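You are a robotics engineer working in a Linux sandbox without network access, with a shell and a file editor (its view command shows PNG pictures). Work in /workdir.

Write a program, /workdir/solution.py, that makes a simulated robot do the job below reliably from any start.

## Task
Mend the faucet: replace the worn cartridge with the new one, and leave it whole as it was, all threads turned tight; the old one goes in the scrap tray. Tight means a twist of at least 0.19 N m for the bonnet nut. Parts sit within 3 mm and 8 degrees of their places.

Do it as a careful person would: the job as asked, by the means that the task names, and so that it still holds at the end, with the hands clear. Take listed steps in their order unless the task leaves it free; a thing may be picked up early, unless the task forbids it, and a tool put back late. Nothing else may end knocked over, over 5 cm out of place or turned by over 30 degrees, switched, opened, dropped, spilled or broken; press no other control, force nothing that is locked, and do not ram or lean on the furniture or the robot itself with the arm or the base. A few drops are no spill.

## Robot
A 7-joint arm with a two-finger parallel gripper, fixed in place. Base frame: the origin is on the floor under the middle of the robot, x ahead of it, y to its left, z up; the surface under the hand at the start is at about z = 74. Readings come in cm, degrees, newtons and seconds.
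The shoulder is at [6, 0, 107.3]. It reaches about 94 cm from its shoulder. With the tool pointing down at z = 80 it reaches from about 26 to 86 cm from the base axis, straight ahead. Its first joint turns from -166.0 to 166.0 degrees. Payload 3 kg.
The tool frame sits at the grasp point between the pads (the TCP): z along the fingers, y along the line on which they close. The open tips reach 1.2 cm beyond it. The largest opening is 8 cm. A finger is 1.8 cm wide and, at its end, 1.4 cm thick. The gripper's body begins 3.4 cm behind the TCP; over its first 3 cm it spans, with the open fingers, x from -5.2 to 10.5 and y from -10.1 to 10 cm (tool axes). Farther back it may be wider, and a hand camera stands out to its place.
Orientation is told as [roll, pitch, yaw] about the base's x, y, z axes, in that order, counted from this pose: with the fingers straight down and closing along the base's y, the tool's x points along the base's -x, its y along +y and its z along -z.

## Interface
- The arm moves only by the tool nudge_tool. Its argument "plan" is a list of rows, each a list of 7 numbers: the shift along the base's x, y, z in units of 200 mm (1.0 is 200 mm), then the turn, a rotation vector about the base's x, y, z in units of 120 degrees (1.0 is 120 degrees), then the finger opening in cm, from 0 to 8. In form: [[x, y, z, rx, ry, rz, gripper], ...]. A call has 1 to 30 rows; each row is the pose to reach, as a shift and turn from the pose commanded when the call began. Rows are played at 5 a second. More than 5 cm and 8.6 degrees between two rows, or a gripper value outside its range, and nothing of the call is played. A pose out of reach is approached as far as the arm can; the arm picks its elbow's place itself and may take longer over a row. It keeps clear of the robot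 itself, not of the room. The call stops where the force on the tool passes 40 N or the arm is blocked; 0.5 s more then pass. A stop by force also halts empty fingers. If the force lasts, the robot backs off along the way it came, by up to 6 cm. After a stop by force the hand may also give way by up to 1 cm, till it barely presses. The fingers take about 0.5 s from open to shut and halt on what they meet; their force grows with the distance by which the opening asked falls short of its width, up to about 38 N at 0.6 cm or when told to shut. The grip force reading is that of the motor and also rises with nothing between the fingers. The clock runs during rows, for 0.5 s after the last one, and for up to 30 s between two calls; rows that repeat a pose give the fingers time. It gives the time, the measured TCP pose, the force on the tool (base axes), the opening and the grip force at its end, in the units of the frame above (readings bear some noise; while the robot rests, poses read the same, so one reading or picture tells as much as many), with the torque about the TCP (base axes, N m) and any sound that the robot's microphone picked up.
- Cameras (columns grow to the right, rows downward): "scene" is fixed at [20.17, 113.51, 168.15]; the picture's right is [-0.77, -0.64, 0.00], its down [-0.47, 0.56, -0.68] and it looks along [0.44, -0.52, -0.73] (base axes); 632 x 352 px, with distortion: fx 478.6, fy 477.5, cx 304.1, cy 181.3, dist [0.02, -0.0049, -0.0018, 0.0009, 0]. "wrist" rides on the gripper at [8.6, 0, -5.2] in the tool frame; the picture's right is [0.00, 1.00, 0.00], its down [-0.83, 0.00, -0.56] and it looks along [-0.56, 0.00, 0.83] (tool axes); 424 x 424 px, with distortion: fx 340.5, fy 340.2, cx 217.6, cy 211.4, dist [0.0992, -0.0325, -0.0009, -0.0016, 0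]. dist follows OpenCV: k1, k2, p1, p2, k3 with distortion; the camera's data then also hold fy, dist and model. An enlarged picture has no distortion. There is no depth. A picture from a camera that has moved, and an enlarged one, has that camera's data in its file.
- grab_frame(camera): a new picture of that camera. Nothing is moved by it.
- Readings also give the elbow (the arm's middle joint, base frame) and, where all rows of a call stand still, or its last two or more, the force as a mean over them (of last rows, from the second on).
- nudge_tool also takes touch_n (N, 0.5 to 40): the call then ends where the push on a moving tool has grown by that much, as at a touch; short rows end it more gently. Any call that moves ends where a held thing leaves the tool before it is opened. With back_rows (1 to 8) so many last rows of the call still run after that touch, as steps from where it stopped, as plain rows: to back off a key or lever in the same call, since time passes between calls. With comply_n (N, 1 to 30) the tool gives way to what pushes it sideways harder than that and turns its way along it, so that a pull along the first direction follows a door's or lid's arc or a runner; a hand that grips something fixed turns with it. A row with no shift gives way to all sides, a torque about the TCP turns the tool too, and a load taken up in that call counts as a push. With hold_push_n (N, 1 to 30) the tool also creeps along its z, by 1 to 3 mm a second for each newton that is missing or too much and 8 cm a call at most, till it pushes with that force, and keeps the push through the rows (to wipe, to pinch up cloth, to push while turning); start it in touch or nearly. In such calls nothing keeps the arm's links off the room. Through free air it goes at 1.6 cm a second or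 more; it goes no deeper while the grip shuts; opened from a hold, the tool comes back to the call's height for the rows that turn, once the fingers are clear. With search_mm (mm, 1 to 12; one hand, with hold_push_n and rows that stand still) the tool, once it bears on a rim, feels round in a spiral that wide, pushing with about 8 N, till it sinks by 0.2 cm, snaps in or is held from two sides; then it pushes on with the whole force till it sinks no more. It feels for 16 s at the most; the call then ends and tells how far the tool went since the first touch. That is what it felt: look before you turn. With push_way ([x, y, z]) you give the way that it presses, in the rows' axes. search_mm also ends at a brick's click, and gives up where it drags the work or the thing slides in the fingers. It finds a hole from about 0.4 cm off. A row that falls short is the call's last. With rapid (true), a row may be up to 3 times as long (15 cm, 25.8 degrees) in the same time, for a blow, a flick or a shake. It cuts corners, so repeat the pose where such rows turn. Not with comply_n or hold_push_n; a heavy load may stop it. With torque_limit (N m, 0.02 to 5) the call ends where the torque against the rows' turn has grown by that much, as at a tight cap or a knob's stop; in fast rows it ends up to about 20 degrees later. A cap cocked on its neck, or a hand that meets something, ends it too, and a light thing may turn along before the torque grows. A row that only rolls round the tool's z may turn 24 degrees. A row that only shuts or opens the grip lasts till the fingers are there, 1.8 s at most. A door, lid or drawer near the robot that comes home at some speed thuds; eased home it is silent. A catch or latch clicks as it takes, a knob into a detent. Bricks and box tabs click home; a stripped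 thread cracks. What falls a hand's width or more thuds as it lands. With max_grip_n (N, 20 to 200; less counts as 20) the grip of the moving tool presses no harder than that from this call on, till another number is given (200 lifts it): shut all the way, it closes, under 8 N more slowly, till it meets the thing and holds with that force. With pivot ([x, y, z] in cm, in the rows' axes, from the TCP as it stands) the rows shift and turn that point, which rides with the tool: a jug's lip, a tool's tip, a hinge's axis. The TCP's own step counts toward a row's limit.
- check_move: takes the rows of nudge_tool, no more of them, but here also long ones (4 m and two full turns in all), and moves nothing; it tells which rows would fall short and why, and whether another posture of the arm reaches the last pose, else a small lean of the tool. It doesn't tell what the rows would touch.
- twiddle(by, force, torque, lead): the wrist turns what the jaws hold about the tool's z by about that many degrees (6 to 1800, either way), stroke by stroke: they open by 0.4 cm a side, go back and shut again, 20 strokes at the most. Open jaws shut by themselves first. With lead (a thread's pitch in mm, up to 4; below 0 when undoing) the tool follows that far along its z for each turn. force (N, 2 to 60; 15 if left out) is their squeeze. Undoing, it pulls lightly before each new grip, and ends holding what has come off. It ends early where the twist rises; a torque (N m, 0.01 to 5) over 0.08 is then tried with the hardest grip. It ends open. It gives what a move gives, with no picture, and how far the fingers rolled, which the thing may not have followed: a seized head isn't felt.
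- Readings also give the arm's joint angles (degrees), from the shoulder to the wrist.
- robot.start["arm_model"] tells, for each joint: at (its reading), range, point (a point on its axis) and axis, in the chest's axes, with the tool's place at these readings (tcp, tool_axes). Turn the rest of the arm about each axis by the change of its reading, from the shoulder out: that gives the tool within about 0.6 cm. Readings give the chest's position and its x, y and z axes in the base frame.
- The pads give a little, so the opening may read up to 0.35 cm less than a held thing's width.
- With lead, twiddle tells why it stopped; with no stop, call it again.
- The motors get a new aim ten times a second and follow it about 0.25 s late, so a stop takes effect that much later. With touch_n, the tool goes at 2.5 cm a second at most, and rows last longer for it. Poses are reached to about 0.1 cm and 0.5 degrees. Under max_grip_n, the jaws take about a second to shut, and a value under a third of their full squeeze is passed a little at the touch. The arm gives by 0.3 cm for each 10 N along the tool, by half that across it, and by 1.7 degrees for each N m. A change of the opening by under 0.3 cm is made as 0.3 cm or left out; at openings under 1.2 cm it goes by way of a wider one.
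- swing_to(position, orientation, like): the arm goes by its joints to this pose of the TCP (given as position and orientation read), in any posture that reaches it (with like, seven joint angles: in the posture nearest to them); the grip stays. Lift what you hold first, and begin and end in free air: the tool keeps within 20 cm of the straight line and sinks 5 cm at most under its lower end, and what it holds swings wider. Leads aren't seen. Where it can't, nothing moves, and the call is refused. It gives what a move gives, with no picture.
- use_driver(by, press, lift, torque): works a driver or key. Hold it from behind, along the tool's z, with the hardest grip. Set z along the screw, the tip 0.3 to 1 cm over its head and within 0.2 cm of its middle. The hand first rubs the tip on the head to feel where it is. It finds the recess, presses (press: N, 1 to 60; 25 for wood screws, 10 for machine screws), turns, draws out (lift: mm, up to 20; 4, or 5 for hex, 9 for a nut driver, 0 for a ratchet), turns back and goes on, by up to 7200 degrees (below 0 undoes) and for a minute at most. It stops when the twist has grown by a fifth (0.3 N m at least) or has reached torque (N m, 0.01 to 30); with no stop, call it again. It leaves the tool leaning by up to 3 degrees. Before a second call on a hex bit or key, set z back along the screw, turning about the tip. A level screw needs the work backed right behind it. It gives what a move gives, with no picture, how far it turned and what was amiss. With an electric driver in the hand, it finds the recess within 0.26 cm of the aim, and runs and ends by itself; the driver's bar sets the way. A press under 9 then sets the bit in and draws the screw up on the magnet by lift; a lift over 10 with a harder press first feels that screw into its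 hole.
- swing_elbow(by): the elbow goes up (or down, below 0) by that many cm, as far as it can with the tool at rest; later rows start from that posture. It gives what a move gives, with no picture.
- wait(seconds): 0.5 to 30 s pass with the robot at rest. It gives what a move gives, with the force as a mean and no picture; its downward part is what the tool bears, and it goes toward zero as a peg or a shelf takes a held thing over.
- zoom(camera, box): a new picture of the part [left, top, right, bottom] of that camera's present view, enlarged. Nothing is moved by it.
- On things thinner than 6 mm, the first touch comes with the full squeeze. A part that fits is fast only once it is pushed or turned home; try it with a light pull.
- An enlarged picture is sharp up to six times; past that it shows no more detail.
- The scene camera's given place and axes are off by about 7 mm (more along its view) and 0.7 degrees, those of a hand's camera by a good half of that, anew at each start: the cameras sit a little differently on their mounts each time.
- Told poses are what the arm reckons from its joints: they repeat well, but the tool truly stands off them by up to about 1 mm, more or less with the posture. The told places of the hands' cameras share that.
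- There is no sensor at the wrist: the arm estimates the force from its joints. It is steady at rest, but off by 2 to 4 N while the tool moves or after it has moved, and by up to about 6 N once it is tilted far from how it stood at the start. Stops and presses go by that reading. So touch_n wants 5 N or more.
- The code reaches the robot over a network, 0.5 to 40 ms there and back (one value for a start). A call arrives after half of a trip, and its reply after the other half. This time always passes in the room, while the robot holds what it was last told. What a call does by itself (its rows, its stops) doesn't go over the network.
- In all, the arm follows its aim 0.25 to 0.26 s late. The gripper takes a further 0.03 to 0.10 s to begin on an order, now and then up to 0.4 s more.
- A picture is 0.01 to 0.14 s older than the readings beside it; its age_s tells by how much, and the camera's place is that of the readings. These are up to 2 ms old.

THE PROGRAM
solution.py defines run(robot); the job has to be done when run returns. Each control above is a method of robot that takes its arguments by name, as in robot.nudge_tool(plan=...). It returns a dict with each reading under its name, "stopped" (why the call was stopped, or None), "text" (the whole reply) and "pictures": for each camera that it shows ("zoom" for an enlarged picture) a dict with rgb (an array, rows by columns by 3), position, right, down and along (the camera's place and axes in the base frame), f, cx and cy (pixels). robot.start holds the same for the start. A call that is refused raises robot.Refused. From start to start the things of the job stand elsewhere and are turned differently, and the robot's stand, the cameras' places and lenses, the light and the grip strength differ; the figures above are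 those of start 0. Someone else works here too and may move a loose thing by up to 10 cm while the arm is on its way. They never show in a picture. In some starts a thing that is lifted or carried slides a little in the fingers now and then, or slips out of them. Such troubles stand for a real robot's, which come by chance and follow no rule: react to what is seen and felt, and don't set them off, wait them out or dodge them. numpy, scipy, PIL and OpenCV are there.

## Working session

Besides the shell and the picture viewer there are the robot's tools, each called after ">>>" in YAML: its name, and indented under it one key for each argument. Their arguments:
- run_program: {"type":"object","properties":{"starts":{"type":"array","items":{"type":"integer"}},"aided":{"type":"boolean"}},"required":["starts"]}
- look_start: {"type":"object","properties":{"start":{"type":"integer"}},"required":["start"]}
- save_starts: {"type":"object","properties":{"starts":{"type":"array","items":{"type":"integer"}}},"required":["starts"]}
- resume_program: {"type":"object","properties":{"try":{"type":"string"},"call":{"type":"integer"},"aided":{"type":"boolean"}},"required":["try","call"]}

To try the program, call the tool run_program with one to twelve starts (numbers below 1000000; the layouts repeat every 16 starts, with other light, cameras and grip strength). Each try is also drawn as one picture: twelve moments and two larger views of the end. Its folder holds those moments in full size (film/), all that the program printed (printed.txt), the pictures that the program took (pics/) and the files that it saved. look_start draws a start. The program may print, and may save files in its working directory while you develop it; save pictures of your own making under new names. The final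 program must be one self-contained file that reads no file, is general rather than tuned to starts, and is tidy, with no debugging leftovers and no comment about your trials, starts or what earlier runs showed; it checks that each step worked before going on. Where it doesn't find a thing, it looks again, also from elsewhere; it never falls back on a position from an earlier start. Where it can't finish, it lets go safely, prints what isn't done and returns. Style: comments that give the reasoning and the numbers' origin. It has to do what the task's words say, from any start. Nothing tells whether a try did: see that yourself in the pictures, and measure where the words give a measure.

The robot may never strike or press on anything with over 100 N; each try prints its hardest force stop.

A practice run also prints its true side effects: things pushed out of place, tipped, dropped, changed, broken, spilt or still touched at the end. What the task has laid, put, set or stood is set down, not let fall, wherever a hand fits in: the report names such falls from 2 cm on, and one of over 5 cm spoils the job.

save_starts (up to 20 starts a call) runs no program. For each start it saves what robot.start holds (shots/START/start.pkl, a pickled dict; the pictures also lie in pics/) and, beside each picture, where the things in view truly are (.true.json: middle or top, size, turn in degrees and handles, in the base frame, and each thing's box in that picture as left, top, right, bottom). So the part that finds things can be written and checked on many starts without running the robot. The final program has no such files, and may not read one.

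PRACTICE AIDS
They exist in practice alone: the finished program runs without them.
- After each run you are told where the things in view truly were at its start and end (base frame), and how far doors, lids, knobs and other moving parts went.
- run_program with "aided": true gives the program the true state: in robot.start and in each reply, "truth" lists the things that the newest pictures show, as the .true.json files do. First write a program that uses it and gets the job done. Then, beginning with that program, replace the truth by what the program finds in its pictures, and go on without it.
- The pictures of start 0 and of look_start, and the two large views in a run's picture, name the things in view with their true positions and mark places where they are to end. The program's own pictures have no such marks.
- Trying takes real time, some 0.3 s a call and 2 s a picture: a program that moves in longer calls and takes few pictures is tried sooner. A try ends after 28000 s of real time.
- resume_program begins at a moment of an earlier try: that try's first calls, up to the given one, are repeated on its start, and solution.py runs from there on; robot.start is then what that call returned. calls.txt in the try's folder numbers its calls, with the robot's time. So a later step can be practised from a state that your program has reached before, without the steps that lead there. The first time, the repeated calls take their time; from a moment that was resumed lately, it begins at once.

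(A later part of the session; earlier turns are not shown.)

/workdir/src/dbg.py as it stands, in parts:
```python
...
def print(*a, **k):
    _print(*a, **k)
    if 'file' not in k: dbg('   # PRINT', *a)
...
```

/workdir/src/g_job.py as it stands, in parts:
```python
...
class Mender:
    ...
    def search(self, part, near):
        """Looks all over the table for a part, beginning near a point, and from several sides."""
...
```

```bash
cd /workdir && sed -n 1290,1699p solution.py
```

```text
        if found[1] < SEEN:
            found = better(found, slid(range(-90, 91, 10), grid(2.1, 0, 3.3) + 1.5 * UP))
        if found[1] > STILL_SEEN:
            pose = found[0]
            if part is NEW:
                pose = fit([view], part.shape, best_spin(view, part.shape, pose), UNMOVED, arm.axes, 0.05)[0]
            self.hold = (arm.axes.T @ (pose[0] - arm.p), arm.axes.T @ pose[1])

    # ---- taking a part

    def clearances(self, point, axes, opening, boxes, ground):
        """The hand's least gap to known things, and its body's height over the table."""
        body = point + HAND_BODY @ axes.T
        points = np.vstack([body, point + finger_points(min(opening, OPEN)) @ axes.T])
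        return min(box.gap(points).min() for box in boxes), (body[:, 2] - self.bench.lookup(ground, body)).min()

    def grasp_options(self, part, pose):
        """Ways to take a part, as (effort, point between the pads, hand's axes), the easiest first."""
        lever, top = pose[1][:, 0], pose[1][:, 2]
        stance, on_post = stance_of(pose[1]), self.bench.on_post(pose)
        pinch = placed(pose, part.pinch[stance] * UP)
        # With the camera over the handle's lever, it sees lever and mark while the handle is held.
        best = heading(top) if stance == LYING else heading(lever) + 180 if part is HANDLE else self.yaw
        leans = [0] if on_post else range(-75, 46, 15 if stance == STANDING else 5)
        rolls = (0, 12, -12, 22, -22) if stance == LYING else [0]
        ways = []
        for turned, lean, roll in product(range(-180, 180, 15), leans, rolls):
            axes = rotation(roll * top) @ hand(best + turned, lean)
            # The hand can lean far with its camera up, but little with it down. So a part that has
            # to be stood up is taken with its top toward the camera, and as near the palm as may be.
            swing = np.degrees(np.arctan2(top @ axes[:, 0], -top @ axes[:, 2]))
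            effort = abs(lean) if stance == STANDING or part is WORN else max(swing, -1.7 * swing)
            if stance == LYING:
                # Taken askew, it turns between the pads and may only be good for moving it.
                effort += abs(roll) + 3 * abs(wrap(turned, 180))
            elif part is HANDLE:
                # Upside down, it rolls over as the hand leans if the fingers close along the lever.
                effort += 0.3 * abs(turned) if stance == STANDING else 2 * abs(wrap(turned + 90, 180))
            ways.append((effort + 0.02 * abs(wrap(best + turned - self.yaw)), pinch, axes))
        if part.tail and not on_post:
            # Taken by its tail it can only be moved, which costs one more handling.
            tail, effort = placed(pose, np.array(part.tail)), min(way[0] for way in ways) + 90
            ways += [(effort + 0.3 * abs(lean) + 1.5 * abs(wrap(turned, 180)), tail,
                      hand(heading(tail - pinch) + turned, lean))
                     for turned in range(0, 360, 15) for lean in range(-60, 46, 10)]
        return sorted(ways, key=lambda way: way[0])

    def choose_grasp(self, part, pose):
        """The hand's pose for taking a part, and the width that then lies between the fingers.

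        Efforts count in degrees of lean. A cm too little room weighs as much as 60 of them, and so
        does a grasp that has gone wrong before."""
        arm, bench = self.arm, self.bench
        boxes, ground = bench.boxes(bench.mounted() if bench.on_post(pose) else [part]), bench.ground()
        points = placed(pose, part.shape.points)
        lowest = max(points[:, 2].min(), bench.level) + 0.15      # for the fingertips
        least, grasp = np.inf, None
        for effort, pinch, axes in self.grasp_options(part, pose):
            if effort > least:
                break
            point = pinch - part.depth * axes[:, 2]
            too_low = lowest - (point + finger_points(part.width + PLAY) @ axes.T)[:, 2].min()
            point = point + max(too_low, 0) * UP
            local = (points - point) @ axes
            span = between_fingers(local)
            point, width = point + np.mean(span) * axes[:, 1], np.ptp(span)
            meets_palm = (local[abs(local[:, 0]) < 3, 2] < -3.3).any()
            if too_low > 0.45 or meets_palm or not 0.5 < width < OPEN - 1:
                continue
            way = [point - back * axes[:, 2] for back in (0, 4, 8)]
            way.append(at_height(way[-1], max(way[-1][2], bench.level + CRUISE + 5)))
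            if not all(arm.reaches(p, axes) for p in way):
                continue
            gap, height = np.min([self.clearances(p, axes, width + PLAY, boxes, ground) for p in way], 0)
            failures = sum(norm(p - point) < 4 and angle_between(a, axes) < 20 for p, a in self.mishaps)
            effort += 60 * max(1.5 - gap, 0) + 25 * max(width - part.width, 0) + 60 * failures
            if gap > -0.3 and height > 0.6 and effort < least:
                least, grasp = effort, (point, axes, width)
        if grasp is None:
            raise Trouble(f'the hand cannot get at the {part.name}')
        return grasp

    def pick(self, part, pose):
        """Takes a part and lifts it clear, looking on the way whether it is still there."""
        arm, bench = self.arm, self.bench
        point, axes, width = self.choose_grasp(part, pose)
        self.mishaps.append((point, axes))      # struck out again once the part is held
        on_post = bench.on_post(pose)
        # The tips come level with the part's top when the hand is this far back.
        clear = 1.2 + ((point - placed(pose, part.shape.points)) @ axes[:, 2]).max()
        arm.opening = min(width + PLAY, OPEN)
        self.travel(point - (clear + 4.5) * axes[:, 2], axes)
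        for back in (clear + 0.7, 0):
            if not on_post:
                seen = self.still_there(part, pose)
                point, pose = point + placed(seen, part.shape.middle) - placed(pose, part.shape.middle), seen
            if not self.feel_to(point - back * axes[:, 2], 0.4):
                if norm(arm.p - point) > 0.3:
                    raise Again(f'the hand met something over the {part.name}')
                self.rise(0.1)      # that was the table
        if not on_post:
            pose = self.still_there(part, pose)
        hold = squeezed(part, (arm.axes.T @ (pose[0] - arm.p), arm.axes.T @ pose[1]))
        arm.grip(0, max_grip_n=200)
        if not max(min(width, part.width) - 0.5, SHUT) < arm.width < width + 0.5:
            raise Again(f'the fingers missed the {part.name}')
        if part is NUT and self.is_engaged(part, pose):
            self.unscrew()
        self.held, self.hold, self.gripped = part, hold, arm.width
        del bench.poses[part], self.mishaps[-1]
        if on_post:
            self.check(arm.line(at_height(arm.aim[0], arm.p[2] + 1.5), step=0.3))
            lowest = placed(self.load_pose(), part.shape.points)[:, 2].min()
            self.rise(max(bench.level + (14.5 if part in (WORN, NEW) else STEM_TOP + 1.5) - lowest, 0))
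        else:
            self.draw_back()

    # ---- putting a part somewhere

    def hand_for(self, pose):
        """The hand's pose that gives the held part this pose."""
        axes = pose[1] @ self.hold[1].T
        return pose[0] - axes @ self.hold[0], axes

    def stances(self, part):
        """The axes that leaning the hand can give the held part, the most welcome first: upright,
        else on its side or upside down, from where another grasp can stand it up."""
        ranked = []
        for lean in range(-70, 46, 3):
            axes = hand(self.yaw, lean) @ self.hold[1]
            tilt = tilt_of(axes)
            if tilt < part.steady:
                rank, axes = tilt, righted(axes) if tilt < 4 else axes
            elif part in (RING, LIMIT) and tilt > 180 - part.steady:      # alike on both sides
                rank = 180 - tilt
            elif abs(tilt - 91) < 14 or part is HANDLE:                   # the handle cannot roll away
                rank = abs(tilt - 91) + (0 if part is WORN else 100)
            else:
                rank = 380 - tilt
            lever_slope = abs(axes[2, 0]) if part is HANDLE else 0
            ranked.append((rank + 0.1 * abs(lean) + 100 * lever_slope, axes))
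        return [axes for _, axes in sorted(ranked, key=lambda entry: entry[0])]

    def handy_turn(self, part, axes, spot):
        """By how much to turn a part that is put on a spot, so that its next grasp is easy."""
        bearing = self.arm.bearing(spot)
        if stance_of(axes) == LYING:
            return bearing + 180 - heading(axes[:, 2])
        if part is HANDLE:
            return (self.bench.spout if stance_of(axes) == STANDING else bearing + 90) - heading(axes[:, 0])
        return 0

    def choose_placing(self, part, spots):
        """The pose in which the held part is let go."""
        arm, bench = self.arm, self.bench
        boxes, ground = bench.boxes(), bench.ground()
        spots = sorted(spots, key=lambda spot: sum(norm((p - spot)[:2]) < 8 for p, _ in self.mishaps))
        for stance in self.stances(part):
            lowest = (part.shape.points @ stance.T)[:, 2].min()
            point, tool = self.hand_for((-lowest * UP, stance))
            if (point + HAND_BODY @ tool.T)[:, 2].min() < 0.4 or (point + finger_points(0) @ tool.T)[:, 2].min() < 0:
                continue      # the hand would meet the table first
            for turned, spot in product(sorted(range(-150, 181, 30), key=abs), spots):
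                axes = turn('z', self.handy_turn(part, stance, spot) + turned) @ stance
                pose = spot - at_height(axes @ part.shape.middle, lowest), axes
                point, tool = self.hand_for(pose)
                way = [point, point - DRAW_BACK * tool[:, 2], point + (CRUISE + 2) * UP]
                if all(arm.reaches(p, tool) for p in way):
                    gap, height = np.min([self.clearances(p, tool, arm.width + PLAY, boxes, ground)
                                          for p in way[:2]], 0)
                    part_gap = min(box.gap(placed(pose, part.shape.points)).min() for box in boxes)
                    if min(gap, part_gap) > 0.7 and height > 0.3:
                        return pose
        raise Trouble(f'there is no room to put the {part.name}')

    def set_down(self, part, spots):
        """Lowers the held part until it touches, on the first of the spots that will do."""
        self.measure_load()
        point, axes = self.hand_for(self.choose_placing(part, spots))
        self.travel(point + CRUISE * UP, axes)
        self.measure_load()
        pose = self.choose_placing(part, [min(spots, key=lambda spot: norm(spot - self.load_pose()[0])), *spots])
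        point, axes = self.hand_for(pose)
        self.travel(point + 5 * UP, axes)
        if self.feel_to(point + 1.2 * UP, 0.4):
            self.feel_to(point - 1.5 * UP, 0.15)
        if self.arm.p[2] > point[2] + 1:
            self.rise(4)
            raise Again(f'the {part.name} met something on its way down')
        self.let_go()

    def park(self, part):
        self.set_down(part, self.bench.free_spots(8 * along(self.bench.spout) * (part is HANDLE)))

    def scrap(self, part):
        place, axes = self.locate(TRAY)
        spots = place + 0.4 * UP + grid(3, 2, 0, step=1) @ axes.T
        self.set_down(part, spots[np.argsort(norm(spots - place))])

    def lead_in(self, part):
        """From how high over its seat a part is lowered: clear of the stem, or of the faucet's rim."""
        return 2.8 if part is NEW else STEM_TOP + 1.5 - part.seat

    def seating(self, part):
        """The pose in its seat that the hand can give the held part, or None if it is held amiss."""
        arm, bench = self.arm, self.bench
        pinch = placed(self.hold, part.pinch[0] * UP) - [0, 0, part.depth]
        if norm(pinch) > 1.0 or self.hold[1][2, 2] > -0.75 or abs(arm.width - part.width) > 0.5:
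            return None
        place, axes = bench.seat(part)
        if not part.period:
            axes = righted(hand(self.yaw) @ self.hold[1])
        boxes, ground = bench.boxes(bench.mounted())[2:], bench.ground()      # the spout and the loose things
        poses = [(place, t @ axes) for t in spins(part.period or 30)]
        for pose in sorted(poses, key=lambda pose: abs(wrap(yaw_and_tilt(self.hand_for(pose)[1])[0] - self.yaw))):
            point, tool = self.hand_for(pose)
            if (arm.reaches(point, tool) and arm.reaches(point + self.lead_in(part) * UP, tool)
                    and min(self.clearances(point, tool, part.width + PLAY, boxes, ground)) > 0.5):
                return pose
        return None

    def insert(self, part):
        """Lowers the held part into its seat. Where it catches, it is tried a little aside."""
        arm = self.arm
        height = self.lead_in(part)
        # The fits leave about 0.05 of play all round, and the lugs 2 degrees.
        misses = [(0, 0), (0, 0)] + [(0.1 * along(side), 0) for side in (0, 180, 90, 270)]
        misses += [(0, spin) for spin in (3, -3, 6, -6) if part.period]
        misses += [(0.2 * along(side), 0) for side in range(0, 360, 45)]
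        for attempt, (shift, spin) in enumerate([misses[0]] + misses):
            self.measure_load()
            seat = self.seating(part)
            if seat is None:
                return self.park(part) if attempt == 0 else self.withdraw(part)
            point, axes = self.hand_for((seat[0] + shift, turn('z', spin) @ seat[1]))
            self.travel(point + height * UP, axes)
            if attempt > 0:
                self.feel_to(point - 0.4 * UP, 0.18)
                if arm.p[2] - point[2] < ENGAGED:
                    return self.let_go()
                height = arm.p[2] - point[2] + 0.5
                self.rise(0.5)
        self.withdraw(part)

    def withdraw(self, part):
        """Takes a part that does not go in off the faucet again, for a new grasp."""
        self.rise(9)
        self.park(part)

    # ---- nut and dome

    def height_in_seat(self, part, pose):
        return pose[0][2] - self.bench.seat(part)[0][2]

    def is_engaged(self, part, pose):
        """Whether a part is down in its seat, and within the task's 8 degrees of its place."""
        askew = heading(pose[1][:, 0]) - heading(self.bench.seat(part)[1][:, 0])
        return (self.bench.on_post(pose) and self.height_in_seat(part, pose) < ENGAGED
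                and tilt_of(pose[1]) < 7 and (not part.period or abs(wrap(askew, part.period)) < 7))

    def grip_nut(self, wrist, height, force):
        """Takes the nut anew, with the wrist at one end of its range."""
        arm, bench = self.arm, self.bench
        arm.grip(NUT.width + PLAY)
        point = bench.seat(NUT)[0] + (height + NUT.pinch[0] + NUT.depth) * UP
        self.check(arm.arc(point, hand(arm.bearing(point) + wrist)))
        arm.grip(0, max_grip_n=force)

    def unscrew(self):
        """Undoes the nut until a light pull lifts it. The thread rises 0.1 in a 240 degree stroke."""
        arm = self.arm
        for stroke in range(10):
            self.grip_nut(-70, min(0.1 * stroke, 0.5), 200)
            self.check(arm.roll(32, step=4) and arm.roll(208, 0.1))
            height = arm.aim[0][2]
            if arm.line(arm.aim[0] + UP, step=0.1, touch_n=TOUCH):
                return
            arm.line(at_height(arm.aim[0], height))
        raise Trouble('the bonnet nut does not come off')

    def release_twist(self):
        """Opens the fingers and tells the twist that they held. The torque reading drifts with the
        arm's posture, so only its change at rest counts."""
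        holding = self.arm.torque[2]
        self.arm.grip(NUT.width + PLAY)
        return holding - self.arm.torque[2]

    def tighten(self):
        """Runs the nut down with a light grip, which slips at about 0.2 N m, then pulls it tight.

        The nut has 16 flats, and the pads carry little twist while they slide off a corner, so
        the strokes end at different places between two corners."""
        arm = self.arm
        for stroke in range(10):
            self.grip_nut(170, max(0.4 - 0.1 * stroke, 0), 20)
            self.check(arm.line(arm.aim[0] - 0.08 * UP) and arm.roll(-240 + 7.5 * (stroke % 3), -0.1))
            if self.release_twist() > 0.17 and stroke >= 4:       # the thread is five strokes long
                break
        # The twist rises by about 0.1 N m in 6 degrees, so such strokes cannot overshoot by much.
        # A reading is good to about 0.09, so two of them have to pass the task's 0.19 by that much.
        twists = [0.0]
        for wrist in range(120, -60, -6):
            self.grip_nut(wrist, 0, 200)
            self.check(arm.roll(-6, step=3))
            twists = sorted(twists + [self.release_twist()])
            if twists[-2] > 0.28:
                print(f'the bonnet nut holds {twists[-2]:.2f} N m')
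                return self.rise(5)
        self.rise(5)
        raise Again('the bonnet nut does not get tight')

    def press_dome(self):
        """Presses on the dome's flat rim, 1.25 to 1.6 from the axis, with the fingertips until
        it snaps home. That takes up to 25 N, and each step adds 3."""
        arm, bench = self.arm, self.bench
        arm.opening = 2.7
        self.travel(bench.seat(DOME)[0] + 9.5 * UP, hand(self.yaw))
        self.feel_to(arm.aim[0] - 3 * UP, 0.15)
        for _ in range(16):
            if 'snap' in arm.text or arm.force[2] > 31 or not arm.line(arm.aim[0] - 0.2 * UP, step=0.1):
                break
        pressed = 'snap' in arm.text or arm.force[2] > 28
        self.rise(4)
        if not pressed:
            raise Again('the dome was not pressed home')

    # ---- the steps

    def bring(self, part, put, is_there, fasten=None):
        """Handles a part until a look shows that it is where it belongs."""
        self.mishaps = []
        for handling in range(12):
            try:
                if not self.held:
                    pose = self.locate(part)
                    # What has merely fallen into its place is taken up again and set down properly.
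                    if is_there(part, pose) and not (part in self.fallen and put != self.park):
                        if fasten is None or fasten(part):
                            return
                        pose = self.bench.poses[part]
                    self.pick(part, pose)
                put(part)
                if handling > 3:      # standing a part up takes three at most, so try other places
                    self.mishaps.append((self.arm.p, self.arm.axes))
            except Again as mishap:
                print(f'{mishap}; trying again')
                self.mishaps.append((self.arm.p, self.arm.axes))
                self.back_off()
        raise Trouble(f'the {part.name} did not get to its place')

    def back_off(self):
        """Opens empty fingers and draws the hand back from whatever it was near."""
        arm = self.arm
        if not self.held:
            arm.grip(max(arm.opening, arm.width + PLAY))
        arm.line(arm.p - 4 * arm.axes[:, 2] if not self.held else arm.p + UP, arm.axes, step=1.0)

    def fasten(self, part):
        """Makes an engaged part fast. True if it then sits within the task's 0.3, with a margin."""
        if part is NUT:
            self.tighten()
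        elif part is DOME:
            self.press_dome()
        pose = self.locate(part) if part in (NUT, DOME) else self.bench.poses[part]
        return self.is_engaged(part, pose) and self.height_in_seat(part, pose) < 0.25

    def is_off(self, part, pose):
        return not self.bench.on_post(pose)

    def is_scrapped(self, part, pose):
        if not self.is_off(part, pose):
            return False
        self.locate(TRAY)
        return self.bench.in_tray(part, pose)

    def steps(self):
        """The job's steps in order, as (name, action)."""
        yield 'find the faucet, the tray and the new cartridge', self.survey
        for part in (HANDLE, DOME, LIMIT, NUT, RING):
            yield f'take off the {part.name}', partial(self.bring, part, self.park, self.is_off)
        yield 'put the worn cartridge in the tray', partial(self.bring, WORN, self.scrap, self.is_scrapped)
        for part in (NEW, RING, NUT, LIMIT, DOME, HANDLE):
            yield f'fit the {part.name}', partial(self.bring, part, self.insert, self.is_engaged, self.fasten)
        yield 'check the tray', partial(self.bring, WORN, self.scrap, self.is_scrapped)

    def stand_clear(self):
        """Puts down whatever is still held, and lifts the hand away from the work."""
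        arm = self.arm
        for _ in range(3):
            with suppress(Again, Trouble, self.robot.Refused):
                if self.held:
                    self.park(self.held)
        with suppress(Again, self.robot.Refused):
            if self.bench:
                bearing = arm.bearing(self.bench.foot)
                self.travel(arm.around(bearing, 42, TABLE + 36), hand(bearing))


def run(robot):
    """Does the steps in order; if one cannot be done, says so and stands clear."""
    mender = Mender(robot)
    steps = list(mender.steps())
    try:
        while steps:
            steps[0][1]()
            del steps[0]
        print('the faucet is mended')
    except Exception as trouble:      # whatever ends the job, the hand has to let go safely
        print(f'{trouble}. Not done:', '; '.join(name for name, _ in steps))
    mender.stand_clear()
```

```bash
cd /workdir && ls runs | sed 's/_start.*//' | sort | uniq -c | tr '\n' ' '; echo; ls src tools; ls tmp | head -80 | tr '\n' ' '; echo; cat src/dbg.py | head -90; ls *.md notes* 2>/dev/null
```

```text
      1 002       1 003       1 004       1 005       1 006       1 007       1 008       1 009       1 010       1 011       1 012       1 013       1 014       1 015       1 016       1 017       1 018      12 019       2 020      12 021       1 022       1 023      12 024       2 025      12 026       1 027       1 028       1 029       6 030       6 031       1 032       1 033      12 034       1 035      12 036       1 037       1 038       1 039       4 040       4 041       1 042       1 043      12 044      12 045      12 046 
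src:
a_core.py
b_find.py
d_parts.py
dbg.py
dbg_state.py
e_fit.py
f_bench.py
g_job.py
t_tumble.py
x_dome.py
x_run1.py
x_run2.py

tools:
ed.py
lg.py
mont.py
prof.py
rec.py
rot.py
show.py
slips.py
summ.py
tr.py
a.py a1.py a2.py a3.py a4.py a5.py a6.py a7.py a8.py a9.py b.py b1.py b2.py b3.py b4.py bak c.py c1.py c2.py c3.py c4.py c5.py cal.py depth.pkl e1.py e10.py e11.py e12.py e13.py e14.py e15.py e16.py e17.py e2.py e3.py e4.py e5.py e6.py e7.py e8.py e9.py ends046.png h.py h388.png h71.png m.png m2.png o1 o2 only.py resume.py s.py 


# ======================= development hooks (not part of the final program)
import pickle, sys, time, traceback
np.set_printoptions(precision=2, suppress=True, linewidth=170)
LOG = open('log.txt', 'w'); REC = []; TRUTH = {}; NOTES = {}
def dbg(*a):
    print(*a, file=LOG); LOG.flush()
def where():
    names = []
    f = sys._getframe(2)
    while f and len(names) < 7:
        n = f.f_code.co_name
        if n in ('run', 'real_run', '<module>'): break
        if n not in ('play', 'call', 'view', '<lambda>', '<genexpr>', '<listcomp>'): names.append(n)
        f = f.f_back
    return '<'.join(names)
class Spy:
    def __init__(s, robot):
        s._r = robot; s.start = robot.start; s.Refused = robot.Refused; s.n = 0; s.truth(robot.start)
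    def truth(s, r):
        for t in r.get('truth', []):
            if 'centre' in t:
                if TRUTH.get(t['name']) != t: dbg('         T', t['name'], t['centre'], 'yaw', t['yaw'], 'tilt', t['tilt'])
                TRUTH[t['name']] = t
    def __getattr__(s, name):
        def call(**kw):
            r = getattr(s._r, name)(**kw); s.n += 1
            o = {k: v for k, v in kw.items() if k != 'plan'}
            if 'position' in r:
                known = ('t:','position:','orientation:','contact_force:','wrist_torque:','grip_width:','grasp_force:','joint angles:','elbow:','chest ','joints allow','stops so far','stopped in row','mean force')
                ex = [l[:110] for l in r['text'].split('\n') if not l.startswith(known)]
                dbg(s.n, where(), o or '', 't', r['t'], 'p', r['position'], 'o', r['orientation'], 'e', (np.round(np.array(r['position'])-(ARM[0].aim[0]+20*np.array(kw['plan'][-1][:3])),2) if 'plan' in kw else ''), 'F', r['contact_force'], 'Tz', r['wrist_torque'][2], 'w', r['grip_width'], r['grasp_force'], 'J', [round(j) for j in r['joint angles']], ('STOP ' + r['stopped'][:75]) if r['stopped'] else '', ' | '.join(ex))
            else:
                dbg(s.n, where(), name, o)
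            s.truth(r); s.last = r
            return r
        return call
_view = Eye.view
def _rec_view(self, picture):
    v = _view(self, picture); v.n = self.robot.n
    REC.append(dict(n=v.n, tag=NOTES.get('tag', ''), where=where(), png=cv2.imencode('.png', v.rgb)[1].tobytes(), f=v.f, centre=v.centre, origin=v.origin, axes=v.axes, tool=v.tool,
                    width=self.arm.width, truth=self.robot.last.get('truth'), mount=(self.offset, self.axes)))
    return v
Eye.view = _rec_view
ARM = []
_init = Arm.__init__
def _i(self, robot): _init(self, robot); ARM.append(self)
Arm.__init__ = _i
NAME = {'handle': 'faucet handle', 'dome': 'trim dome'}
def _err(part, pose):
    t = TRUTH.get(NAME.get(part.name, part.name))
    c = placed(pose, part.shape.middle + ([3.6, 0, 0] if part is HANDLE else 0))
    s = 'at %s tilt %.1f yaw %.1f' % (c, tilt_of(pose[1]), heading(pose[1][:, 0]))
    return s if t is None else s + ' err %s tilt %s' % (c - t['centre'], t['tilt'])
def _wrap(name, show):
    f = getattr(Mender, name)
    def g(self, *a):
        if a and isinstance(a[0], Part): NOTES['tag'] = name + ':' + a[0].name
        elif self.held: NOTES['tag'] = name + ':' + self.held.name
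        r = f(self, *a); dbg('   #', name, show(self, a, r)); return r
    setattr(Mender, name, g)
def _seen(self, a, r):
    REC[-1]['info'] = (a[0].name, r[0], r[1]); return '%s %.2f %s' % (a[0].name, r[1], _err(a[0], r[0]))
_wrap('look_at', _seen); _wrap('look_on_post', _seen); _wrap('look_again', _seen)
_LAST = [0]
_rec = recognise
def recognise(*a, **k):
    r = _rec(*a, **k); _LAST.append(r[1]); return r
_wrap('measure_load', lambda s, a, r: _seen(s, (s.held,), (s.load_pose(), max(_LAST[-2:]))) + ' pinch %s %.2f/%.2f' % (placed(s.hold, s.held.pinch[0]*UP) - [0, 0, s.held.depth], *_LAST[-2:]))
_wrap('choose_grasp', lambda s, a, r: '%s %s yaw %.0f tilt %s' % (a[0].name, r[0], *yaw_and_tilt(r[1])) + ' w %.2f' % r[2])
_wrap('choose_placing', lambda s, a, r: '%s %s tilt %.0f hand yaw %.0f tilt %s' % (a[0].name, r[0], tilt_of(r[1]), *yaw_and_tilt(s.hand_for(r)[1])))
_wrap('release_twist', lambda s, a, r: '%.2f' % r)
def _surveyed(s, a, r):
    NOTES.update(bare=s.bench.bare, shoulder=s.arm.shoulder, F=s.bench.foot, psi=s.yaw, wood=s.bench.wood); return '%s spout %.1f mount %s' % (s.bench.foot, s.bench.spout, s.eye.offset - s.eye.told[0])
_wrap('survey', _surveyed)
_print = print
def print(*a, **k):
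    _print(*a, **k)
    if 'file' not in k: dbg('   # PRINT', *a)
real_run = run
def run(robot):
    spy = Spy(robot); t0 = time.process_time()
    try:
        real_run(spy)
    except Exception:
        traceback.print_exc(file=LOG); print(traceback.format_exc()[-600:])
    finally:
        dbg('cpu', time.process_time() - t0)
        pickle.dump(dict(views=REC, notes=NOTES), open('rec.pkl', 'wb')); LOG.flush()
```

```bash
cd /workdir && d=$(ls -d runs/045_* | head -1); ls $d; grep -n -i -E "snap|click|sound|pop" $d/log.txt | cut -c1-220 | head -20; sed -n 30,75p $d/log.txt | cut -c1-220
```

```text
calls.txt
film
film.png
log.txt
pics
printed.txt
rec.pkl
solution.py
state_1.txt
state_10.txt
state_11.txt
state_12.txt
state_13.txt
state_2.txt
state_3.txt
state_4.txt
state_5.txt
state_6.txt
state_7.txt
state_8.txt
state_9.txt
116:82 follow<line<pick<bring<one  t 122.7 p [70.0, 39.98, 92.25] o [-0.1, 0.1, 0.1] e [-0.   -0.03 -0.04] F [-0.8, -0.2, -0.9] Tz -0.07 w 5.42 28.7 J [33, 47, -2, 70, 1, 63, 31]  heard: pop
621:387 follow<line<press_dome<fasten<bring<one  t 683.9 p [70.02, 39.98, 93.13] o [0.1, -0.2, -0.1] e [ 0.01 -0.03  1.03] F [-5.0, -1.2, 17.4] Tz -0.08 w 2.75 0.1 J [28, 46, 6, 70, -5, 64, 34]  heard: snap
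25 follow<arc<calibrate<find_faucet<survey<g<one  t 30.1 p [68.13, 41.68, 103.89] o [0.2, 19.8, 122.6] e [-0.01 -0.02  0.04] F [0.4, 0.3, 0.5] Tz -0.04 w 8.01 0.0 J [45, 42, -10, 62, -13, 78, -82]  
26 zoom<calibrate<find_faucet<survey<g<one zoom {'camera': 'wrist', 'box': [181, 176, 252, 246]}
27 follow<arc<calibrate<find_faucet<survey<g<one  t 33.7 p [69.17, 40.22, 102.23] o [0.1, 0.2, -147.6] e [ 0.01  0.01 -0.07] F [-1.2, 1.2, -0.4] Tz -0.09 w 8.01 0.0 J [25, 41, 12, 66, -8, 74, -176]  
28 zoom<calibrate<find_faucet<survey<g<one zoom {'camera': 'wrist', 'box': [182, 178, 253, 248]}
29 follow<arc<calibrate<find_faucet<survey<g<one  t 35.3 p [67.42, 39.09, 103.87] o [0.0, 20.2, -147.6] e [0.   0.01 0.02] F [-0.4, -0.7, -0.6] Tz -0.06 w 8.01 0.1 J [23, 24, 11, 97, -7, 39, -176]  
30 zoom<calibrate<find_faucet<survey<g<one zoom {'camera': 'wrist', 'box': [182, 177, 253, 247]}
31 follow<arc<calibrate<find_faucet<survey<g<one  t 37.1 p [71.81, 41.9, 112.21] o [0.0, 9.7, -147.6] e [-0.04 -0.01 -0.05] F [-0.4, -0.3, -0.5] Tz 0.03 w 8.01 0.0 J [26, 41, 11, 53, -8, 76, -177]  
32 zoom<calibrate<find_faucet<survey<g<one zoom {'camera': 'wrist', 'box': [182, 175, 253, 245]}
33 follow<arc<survey<g<one  t 41.7 p [24.57, 33.1, 112.02] o [-0.2, 0.1, 69.0] e [-0.   -0.08  0.01] F [-0.3, -0.2, -0.1] Tz 0.01 w 8.01 0.0 J [42, -33, 16, 142, 9, 70, -16]  
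34 follow<arc<survey<g<one  t 42.6 p [22.8, 31.84, 111.97] o [-0.3, -0.2, 62.3] e [-0.01 -0.01 -0.03] F [0.2, -0.5, -0.4] Tz 0.05 w 8.01 0.1 J [42, -38, 17, 145, 11, 71, -10]  
35 look<survey<g<one grab_frame {'camera': 'wrist'}
36 follow<arc<survey<g<one  t 44.8 p [36.46, 19.17, 112.0] o [0.2, 0.0, 32.0] e [-0.03 -0.02  0.  ] F [-0.1, 0.2, 1.4] Tz 0.06 w 8.01 0.0 J [25, -36, 6, 145, 4, 71, -3]  
37 look<survey<g<one grab_frame {'camera': 'wrist'}
38 follow<arc<survey<g<one  t 47.0 p [42.01, 1.38, 111.97] o [0.1, 0.2, 2.2] e [ 0.02 -0.01 -0.03] F [-0.1, 1.0, -0.4] Tz -0.11 w 8.01 0.0 J [8, -36, -5, 145, -3, 71, 3]  
39 look<survey<g<one grab_frame {'camera': 'wrist'}
40 follow<arc<survey<g<one  t 49.2 p [37.88, -16.79, 112.06] o [0.1, 0.0, -27.6] e [ 0.02 -0.01  0.06] F [0.4, 0.2, -0.1] Tz 0.11 w 8.01 0.1 J [-9, -37, -16, 145, -10, 71, 9]  
41 look<survey<g<one grab_frame {'camera': 'wrist'}
42 follow<travel<face<search<survey<g<one  t 54.2 p [57.52, -0.12, 85.26] o [-0.1, 0.2, -0.3] e [0.01 0.07 0.01] F [-0.5, 0.2, 0.0] Tz -0.04 w 8.01 0.1 J [9, 16, -9, 134, 5, 30, -3]  
43 follow<travel<face<search<survey<g<one  t 56.3 p [61.93, 8.88, 92.26] o [-0.2, 0.2, 9.0] e [-0.05  0.03 -0.03] F [0.3, -0.8, 0.4] Tz -0.08 w 8.01 0.0 J [14, 15, -5, 123, 2, 42, -1]  
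44 look<search<survey<g<one grab_frame {'camera': 'wrist'}
45 zoom<zoom<close_up<search<survey<g<one zoom {'camera': 'wrist', 'box': [32, 95, 332, 395]}
   # look_at scrap tray 0.70 at [70.95  7.05 75.55] tilt 0.0 yaw 90.0 err [-0.05  0.05  0.05] tilt 0
46 follow<travel<face<search<survey<g<one  t 59.3 p [65.32, 9.45, 91.82] o [0.0, 0.0, -23.8] e [ 0.01  0.04 -0.  ] F [-0.8, 0.7, 0.6] Tz -0.18 w 8.01 0.1 J [22, 20, -13, 116, 6, 45, 29]  
47 zoom<zoom<close_up<search<survey<g<one zoom {'camera': 'wrist', 'box': [56, 60, 378, 382]}
48 follow<travel<face<search<survey<g<one  t 62.5 p [66.08, 3.35, 91.87] o [-0.3, -0.1, 36.0] e [-0.01  0.    0.05] F [0.6, 0.0, -1.1] Tz -0.14 w 8.01 0.1 J [5, 20, -2, 116, 1, 44, -33]  
         T tape measure [108.0, -2.0, 77.3] yaw -95.0 tilt 1
49 zoom<zoom<close_up<search<survey<g<one zoom {'camera': 'wrist', 'box': [58, 60, 380, 381]}
   # look_at scrap tray 0.90 at [71.05  6.95 75.55] tilt 0.0 yaw 90.0 err [ 0.05 -0.05  0.05] tilt 0
50 follow<travel<face<search<survey<g<one  t 66.2 p [67.5, 23.51, 92.28] o [0.3, -0.1, 21.2] e [-0.01 -0.07 -0.01] F [-0.2, 0.3, 0.5] Tz -0.04 w 8.01 0.1 J [21, 28, 0, 102, 1, 50, -1]  
51 look<search<survey<g<one grab_frame {'camera': 'wrist'}
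52 zoom<zoom<close_up<search<survey<g<one zoom {'camera': 'wrist', 'box': [117, 136, 316, 334]}
   # look_at new cartridge 0.77 at [74.57 26.28 78.11] tilt 0.2 yaw 134.9 err [-0.03 -0.02  0.01] tilt 0
53 follow<travel<face<search<survey<g<one  t 71.5 p [70.42, 26.87, 92.8] o [-0.3, 0.0, -9.0] e [ 0.03  0.03 -0.01] F [-0.4, -0.4, -0.8] Tz -0.02 w 8.01 0.0 J [27, 35, -5, 90, 3, 56, 30]  
54 zoom<zoom<close_up<search<survey<g<one zoom {'camera': 'wrist', 'box': [110, 70, 326, 287]}
55 follow<travel<face<search<survey<g<one  t 74.7 p [71.99, 22.89, 90.46] o [0.1, 0.0, 50.9] e [-0.02 -0.05  0.01] F [0.2, -1.4, 0.3] Tz -0.06 w 8.01 0.0 J [16, 37, 4, 90, -3, 53, -30]  
56 zoom<zoom<close_up<search<survey<g<one zoom {'camera': 'wrist', 'box': [101, 79, 334, 313]}
   # look_at new cartridge 0.78 at [74.58 26.29 78.1 ] tilt 0.1 yaw 136.1 err [-0.02 -0.01  0.  ] tilt 0
   # survey [70.01 40.01 74.05] spout 180.0 mount [-0.37  0.12  0.19]
   # STEP 1 call 56
57 follow<travel<look_on_post<g<locate<bring<one  t 82.5 p [70.01, 40.03, 97.55] o [0.1, 0.1, 0.0] e [0.   0.02 0.  ] F [0.3, 0.0, -0.2] Tz 0.0 w 8.01 0.0 J [33, 44, -2, 67, 2, 69, 31]  
58 zoom<zoom<look_on_post<g<locate<bring<one zoom {'camera': 'wrist', 'box': [86, 130, 343, 387]}
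   # look_on_post handle 0.76 at [66.49 40.02 93.22] tilt 3.0 yaw 179.7 err [0.09 0.02 0.02] tilt 3
   # choose_grasp handle [70.09 40.01 93.96] yaw -0 tilt [ 0.  0. -0.] w 3.99
59 follow<travel<pick<bring<one  t 84.7 p [70.07, 40.04, 100.55] o [0.2, 0.0, -0.4] e [-0.02  0.03  0.01] F [-0.5, 0.4, -0.3] Tz -0.09 w 6.21 0.1 J [33, 43, -2, 64, 2, 73, 32]  
60 follow<line<feel_to<pick<bring<one {'touch_n': 7.0} t 87.2 p [70.11, 40.06, 96.73] o [0.2, 0.0, -0.4] e [ 0.02  0.05 -0.01] F [0.2, 0.1, -1.1] Tz 0.0 w 6.21 0.1 J [33, 44, -2, 67, 2, 68, 32]  
61 follow<line<feel_to<pick<bring<one {'touch_n': 7.0} t 89.1 p [70.09, 40.05, 93.9] o [0.2, 0.0, -0.4] e [-0.    0.04 -0.06] F [-0.4, -0.2, 0.4] Tz -0.09 w 6.21 0.2 J [33, 46, -2, 69, 2, 65, 32]  
```

```bash
cd /workdir && python - <<'E'
import glob,re,collections
c=collections.Counter()
for d in sorted(glob.glob('runs/04[45]_*')):
    step=0
    hs=[]
    for l in open(d+'/log.txt'):
        m=re.search(r'# STEP (\d+)',l)
        if m: step=int(m.group(1))
        m=re.search(r'heard: (.*)',l)
        if m: c[(step,m.group(1).strip()[:30])]+=1
        if 'T faucet handle' in l: hs.append(l.strip()[16:])
    print(d[5:],hs[0],'->',hs[-1])
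for k in sorted(c): print(k,c[k])
E
d=$(ls -d runs/045_* | head -1); sed -n 76,84p $d/log.txt | cut -c1-200; grep -n "STEP 12" -A48 $d/log.txt | tail -28 | cut -c1-210; cat res.sh; cat src/dbg_state.py
```

```text
044_start100 [61.4, 45.0, 93.2] yaw -90.0 tilt 3 -> [61.4, 45.0, 93.3] yaw -90.0 tilt 3
044_start101 [0.0, 66.4, 93.2] yaw 0.0 tilt 3 -> [-16.1, 62.2, 75.3] yaw 0.0 tilt 0
044_start102 [0.0, 66.4, 93.2] yaw 0.0 tilt 3 -> [0.0, 66.4, 93.3] yaw 0.0 tilt 3
044_start103 [61.4, 40.0, 93.2] yaw -90.0 tilt 3 -> [61.4, 40.0, 93.3] yaw -90.0 tilt 3
044_start104 [46.9, 54.0, 93.2] yaw -45.0 tilt 3 -> [46.9, 54.0, 93.3] yaw -45.0 tilt 3
044_start105 [61.4, 45.0, 93.2] yaw -90.0 tilt 3 -> [61.4, 45.0, 93.3] yaw -90.0 tilt 3
044_start106 [66.4, 45.0, 93.2] yaw -90.0 tilt 3 -> [58.4, 28.0, 75.3] yaw -90.0 tilt 0
044_start107 [61.4, 45.0, 93.2] yaw -90.0 tilt 3 -> [61.4, 45.0, 93.3] yaw -90.0 tilt 3
044_start96 [61.4, 50.0, 93.2] yaw -90.0 tilt 3 -> [61.4, 50.0, 93.3] yaw -90.0 tilt 3
044_start97 [20.0, 66.4, 93.2] yaw 0.0 tilt 3 -> [20.0, 66.4, 93.3] yaw 0.0 tilt 3
044_start98 [61.4, 35.0, 93.2] yaw -90.0 tilt 3 -> [50.3, 49.5, 75.3] yaw -92.0 tilt 0
044_start99 [54.0, 46.9, 93.2] yaw -45.0 tilt 3 -> [54.0, 47.0, 93.3] yaw -45.0 tilt 3
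045_start108 [66.4, 40.0, 93.2] yaw -90.0 tilt 3 -> [66.4, 40.0, 93.3] yaw -90.0 tilt 3
045_start109 [66.4, 40.0, 93.2] yaw -90.0 tilt 3 -> [66.4, 40.0, 93.3] yaw -90.0 tilt 3
045_start110 [10.0, 66.4, 93.2] yaw 0.0 tilt 3 -> [10.0, 66.4, 93.3] yaw 0.0 tilt 3
045_start111 [61.4, 45.0, 93.2] yaw -90.0 tilt 3 -> [61.4, 45.0, 93.3] yaw -90.0 tilt 3
045_start112 [61.4, 50.0, 93.2] yaw -90.0 tilt 3 -> [61.4, 50.0, 93.3] yaw -89.0 tilt 3
045_start113 [20.0, 66.4, 93.2] yaw 0.0 tilt 3 -> [20.0, 66.4, 93.3] yaw 0.0 tilt 3
045_start114 [61.4, 35.0, 93.2] yaw -90.0 tilt 3 -> [61.4, 35.0, 93.3] yaw -90.0 tilt 3
045_start115 [54.0, 46.9, 93.2] yaw -45.0 tilt 3 -> [54.0, 47.0, 93.3] yaw -45.0 tilt 3
045_start116 [61.4, 45.0, 93.2] yaw -90.0 tilt 3 -> [61.4, 45.0, 93.3] yaw -90.0 tilt 3
045_start117 [0.0, 66.4, 93.2] yaw 0.0 tilt 3 -> [0.0, 66.4, 93.3] yaw 0.0 tilt 3
045_start118 [0.0, 66.4, 93.2] yaw 0.0 tilt 3 -> [0.0, 66.4, 93.3] yaw 0.0 tilt 3
045_start119 [61.4, 40.0, 93.2] yaw -90.0 tilt 3 -> [61.4, 40.0, 93.3] yaw -90.0 tilt 3
(1, 'thud') 1
(2, 'pop') 24
(2, 'thud') 1
(3, 'thud') 1
(4, 'thud') 2
(7, 'thud') 1
(8, 'thud') 2
(10, 'thud') 1
(11, 'snap') 21
62 grip<pick<bring<one {'max_grip_n': 200} t 90.5 p [70.1, 40.05, 93.91] o [0.2, 0.0, -0.4] e [ 0.01  0.04 -0.05] F [-0.4, -0.3, 0.4] Tz -0.09 w 4.0 29.5 J [33, 46, -2, 69, 2, 65, 32]  
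         T faucet handle [66.4, 40.0, 93.3] yaw -90.0 tilt 3
63 follow<line<pick<bring<one  t 92.0 p [70.11, 40.06, 95.37] o [0.2, -0.1, -0.4] e [ 0.02  0.05 -0.04] F [0.0, -1.0, -1.8] Tz 0.09 w 4.0 29.6 J [33, 45, -2, 68, 2, 66, 32]  
         T faucet handle [66.4, 40.0, 94.7] yaw -90.0 tilt 3
64 follow<line<rise<pick<bring<one  t 92.9 p [70.09, 40.05, 97.44] o [0.2, -0.1, -0.4] e [-0.    0.04  0.07] F [0.0, -0.2, -1.3] Tz -0.11 w 4.0 28.9 J [33, 44, -2, 67, 1, 69, 32]  
         T faucet handle [66.4, 40.0, 96.8] yaw -90.0 tilt 3
65 zoom<measure_load<g<set_down<park<bring<one zoom {'camera': 'wrist', 'box': [57, 109, 372, 424]}
   # measure_load handle 0.68 at [66.51 40.03 96.73] tilt 3.9 yaw -179.8 err [ 0.11  0.03 -0.07] tilt 3 pinch [-0.01 -0.01 -0.08] 0.68/0.67
   # choose_placing handle [58.02 24.01 74.04] tilt 0 hand yaw -1 tilt [-0.13  3.79  0.  ]
648-         T faucet handle [66.2, 40.0, 96.8] yaw -90.0 tilt 0
649-403 zoom<measure_load<g<insert<bring<one zoom {'camera': 'wrist', 'box': [57, 109, 372, 424]}
650-   # measure_load handle 0.70 at [66.42 39.97 96.76] tilt 0.4 yaw -179.9 err [ 0.22 -0.03 -0.04] tilt 0 pinch [-0.13 -0.   -0.04] 0.69/0.70
651-404 follow<travel<insert<bring<one  t 706.0 p [69.86, 40.0, 97.26] o [-0.2, 1.2, 0.3] e [-0.02 -0.02 -0.05] F [-0.5, 1.4, -0.8] Tz -0.02 w 4.0 29.0 J [28, 45, 6, 66, -4, 71, 34]  
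652-         T faucet handle [66.2, 40.0, 96.8] yaw -90.0 tilt 1
653-405 follow<line<feel_to<insert<bring<one {'touch_n': 7.0} t 710.5 p [69.95, 40.02, 93.96] o [-0.1, 1.0, 0.3] e [0.07 0.   0.15] F [1.7, 1.8, 1.6] Tz 0.04 w 4.0 28.9 J [28, 46, 6, 68, -4, 67, 34]  
654-         T new cartridge [69.9, 40.0, 89.8] yaw 90.0 tilt 1
655-         T faucet handle [66.3, 40.0, 93.5] yaw -90.0 tilt 1
656-406 follow<line<feel_to<insert<bring<one {'touch_n': 7.0} t 711.9 p [69.99, 40.06, 93.96] o [-0.2, 1.2, 0.3] e [0.11 0.04 0.5 ] F [0.4, 0.6, 1.6] Tz -0.08 w 4.0 28.6 J [28, 47, 6, 67, -4, 67, 34] STOP stopp
657-         T new cartridge [69.9, 40.0, 89.8] yaw 90.0 tilt 0
658-407 follow<line<rise<let_go<insert<bring<one  t 712.6 p [69.96, 40.02, 93.97] o [-0.2, 1.1, 0.3] e [ 0.08  0.01 -0.04] F [1.4, 2.3, 0.1] Tz 0.04 w 4.0 29.6 J [28, 47, 6, 68, -4, 67, 34]  
659-         T new cartridge [69.9, 40.0, 89.8] yaw 90.0 tilt 1
660-408 grip<let_go<insert<bring<one  t 714.0 p [69.96, 40.01, 93.96] o [-0.2, 1.1, 0.3] e [ 0.08 -0.   -0.05] F [-0.7, 0.9, 0.3] Tz -0.02 w 6.21 0.1 J [28, 47, 6, 68, -4, 67, 34]  
661-         T new cartridge [70.0, 40.0, 89.8] yaw 90.0 tilt 0
662-         T faucet handle [66.4, 40.0, 93.3] yaw -90.0 tilt 3
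663-409 follow<line<draw_back<let_go<insert<bring<one  t 715.3 p [70.03, 40.04, 99.92] o [-0.2, 1.1, 0.3] e [ 0.02  0.01 -0.09] F [-1.3, 1.3, -0.1] Tz -0.12 w 6.21 0.0 J [28, 44, 6, 63, -4, 74, 33]  
664-410 follow<travel<look_on_post<g<locate<bring<one  t 716.6 p [70.03, 39.99, 97.53] o [0.0, 0.0, -0.2] e [ 0.02 -0.02 -0.02] F [-1.6, 0.7, 0.0] Tz 0.02 w 6.21 0.0 J [28, 44, 6, 67, -4, 69, 34]  
665-411 zoom<zoom<look_on_post<g<locate<bring<one zoom {'camera': 'wrist', 'box': [87, 129, 344, 387]}
666-   # look_on_post handle 0.76 at [66.53 39.99 93.24] tilt 2.8 yaw 179.8 err [ 0.13 -0.01 -0.06] tilt 3
667-   # STEP 13 call 411
668-412 follow<travel<face<locate<bring<one  t 722.3 p [66.99, 6.35, 90.96] o [0.1, 0.0, 5.8] e [0.02 0.01 0.03] F [-0.7, 0.8, 0.6] Tz -0.04 w 8.01 0.1 J [3, 23, 3, 113, -2, 44, 1]  
669-413 zoom<zoom<look_again<g<locate<bring<one zoom {'camera': 'wrist', 'box': [117, 110, 318, 311]}
670-   # look_again worn cartridge 0.75 at [71.04  6.88 78.57] tilt 0.2 yaw -89.3 err [ 0.04 -0.02  0.07] tilt 0
671-414 follow<travel<face<locate<is_scrapped<bring<one  t 724.2 p [64.95, 6.2, 91.8] o [-0.1, 0.2, 6.4] e [-0.04  0.01 -0.02] F [-0.9, -0.4, -1.0] Tz 0.0 w 8.01 0.1 J [3, 19, 3, 117, -2, 44, 1]  
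672-415 zoom<zoom<close_up<look_again<g<locate<is_scrapped zoom {'camera': 'wrist', 'box': [56, 61, 378, 383]}
673-   # look_again scrap tray 0.80 at [71.05  6.95 75.55] tilt 0.0 yaw 90.0 err [ 0.05 -0.05  0.05] tilt 0
674-   # PRINT the faucet is mended
675-416 follow<travel<stand_clear  t 728.9 p [42.02, 22.16, 103.76] o [-0.2, -0.3, 31.2] e [-0.09  0.03 -0.05] F [-1.7, 0.9, -1.8] Tz -0.01 w 8.01 0.0 J [17, -20, 14, 145, 6, 55, -4]  
#!/bin/bash
# res.sh RUN STEP LAST [extra files]: build a program that resumes a run at a step
cd /workdir; r=$1; k=$2; l=$3; shift 3
echo "resume_from('$(cat runs/$r/state_$k.txt)', $l)" > tmp/resume.py; grep "# STEP $k " runs/$r/log.txt
./mk.sh src/dbg.py src/dbg_state.py "$@" tmp/resume.py

# ---- dev: state at each step, resume from it
import base64, zlib
PT = {p.name: p for p in (HANDLE, DOME, LIMIT, NUT, RING, WORN, NEW, TRAY)}
def _save(m, k):
    b = dict(vars(m.bench)); b['poses'] = {p.name: x for p, x in b['poses'].items()}; del b['cells'], b['radius']
    lens = dict(m.eye.lens); lens['rgb'] = np.zeros_like(lens['rgb'])
    s = dict(k=k, n=m.robot.n, bench=b, yaw=m.yaw, arm={a: v for a, v in vars(m.arm).items() if a != 'robot'}, eye=dict(lens=lens, told=m.eye.told, offset=m.eye.offset, axes=m.eye.axes), fallen=[p.name for p in m.fallen])
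    open('state_%d.txt' % k, 'w').write(base64.b64encode(zlib.compress(pickle.dumps(s))).decode()); dbg('   # STEP', k, 'call', m.robot.n)
_steps = Mender.steps
STEPS = range(99)
def steps(self):
    def one(k, f):
        if self.bench: _save(self, k)
        NOTES['step'] = k; f()
    for k, (name, f) in enumerate(_steps(self)):
        if k in STEPS: yield name, partial(one, k, f)
Mender.steps = steps
def resume_from(text, last=99):
    global STEPS
    s = pickle.loads(zlib.decompress(base64.b64decode(text))); STEPS = range(s['k'], last + 1)
    def init(m, robot):
        m.robot = robot; robot.n = s['n']; robot.last = robot.start
        m.arm = Arm.__new__(Arm); vars(m.arm).update(s['arm'], robot=robot); ARM.append(m.arm)
        if 'position' in robot.start and norm(m.arm.p - robot.start['position']) > 0.3:
            m.arm.note(robot.start); m.arm.aim = (m.arm.p, m.arm.axes); m.arm.opening = m.arm.width
        m.arm.cramped = False
        m.eye = Eye.__new__(Eye); vars(m.eye).update(s['eye'], robot=robot, arm=m.arm)
        b = m.bench = Bench.__new__(Bench); vars(b).update(s['bench']); b.poses = {PT[n]: x for n, x in b.poses.items()}
        st = np.arange(-100.0, 101.0); b.cells = at_height(m.arm.shoulder, b.level) + lattice(st, st, [0]).reshape(201, 201, 3); b.radius = norm((b.cells - m.arm.shoulder)[..., :2])
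        m.yaw = s['yaw']; m.held = m.hold = None; m.mishaps = []; m.fallen = {PT[n] for n in s['fallen']}
        NOTES.update(bare=b.bare, shoulder=m.arm.shoulder, F=b.foot, psi=m.yaw, wood=b.wood)
    Mender.__init__ = init
```

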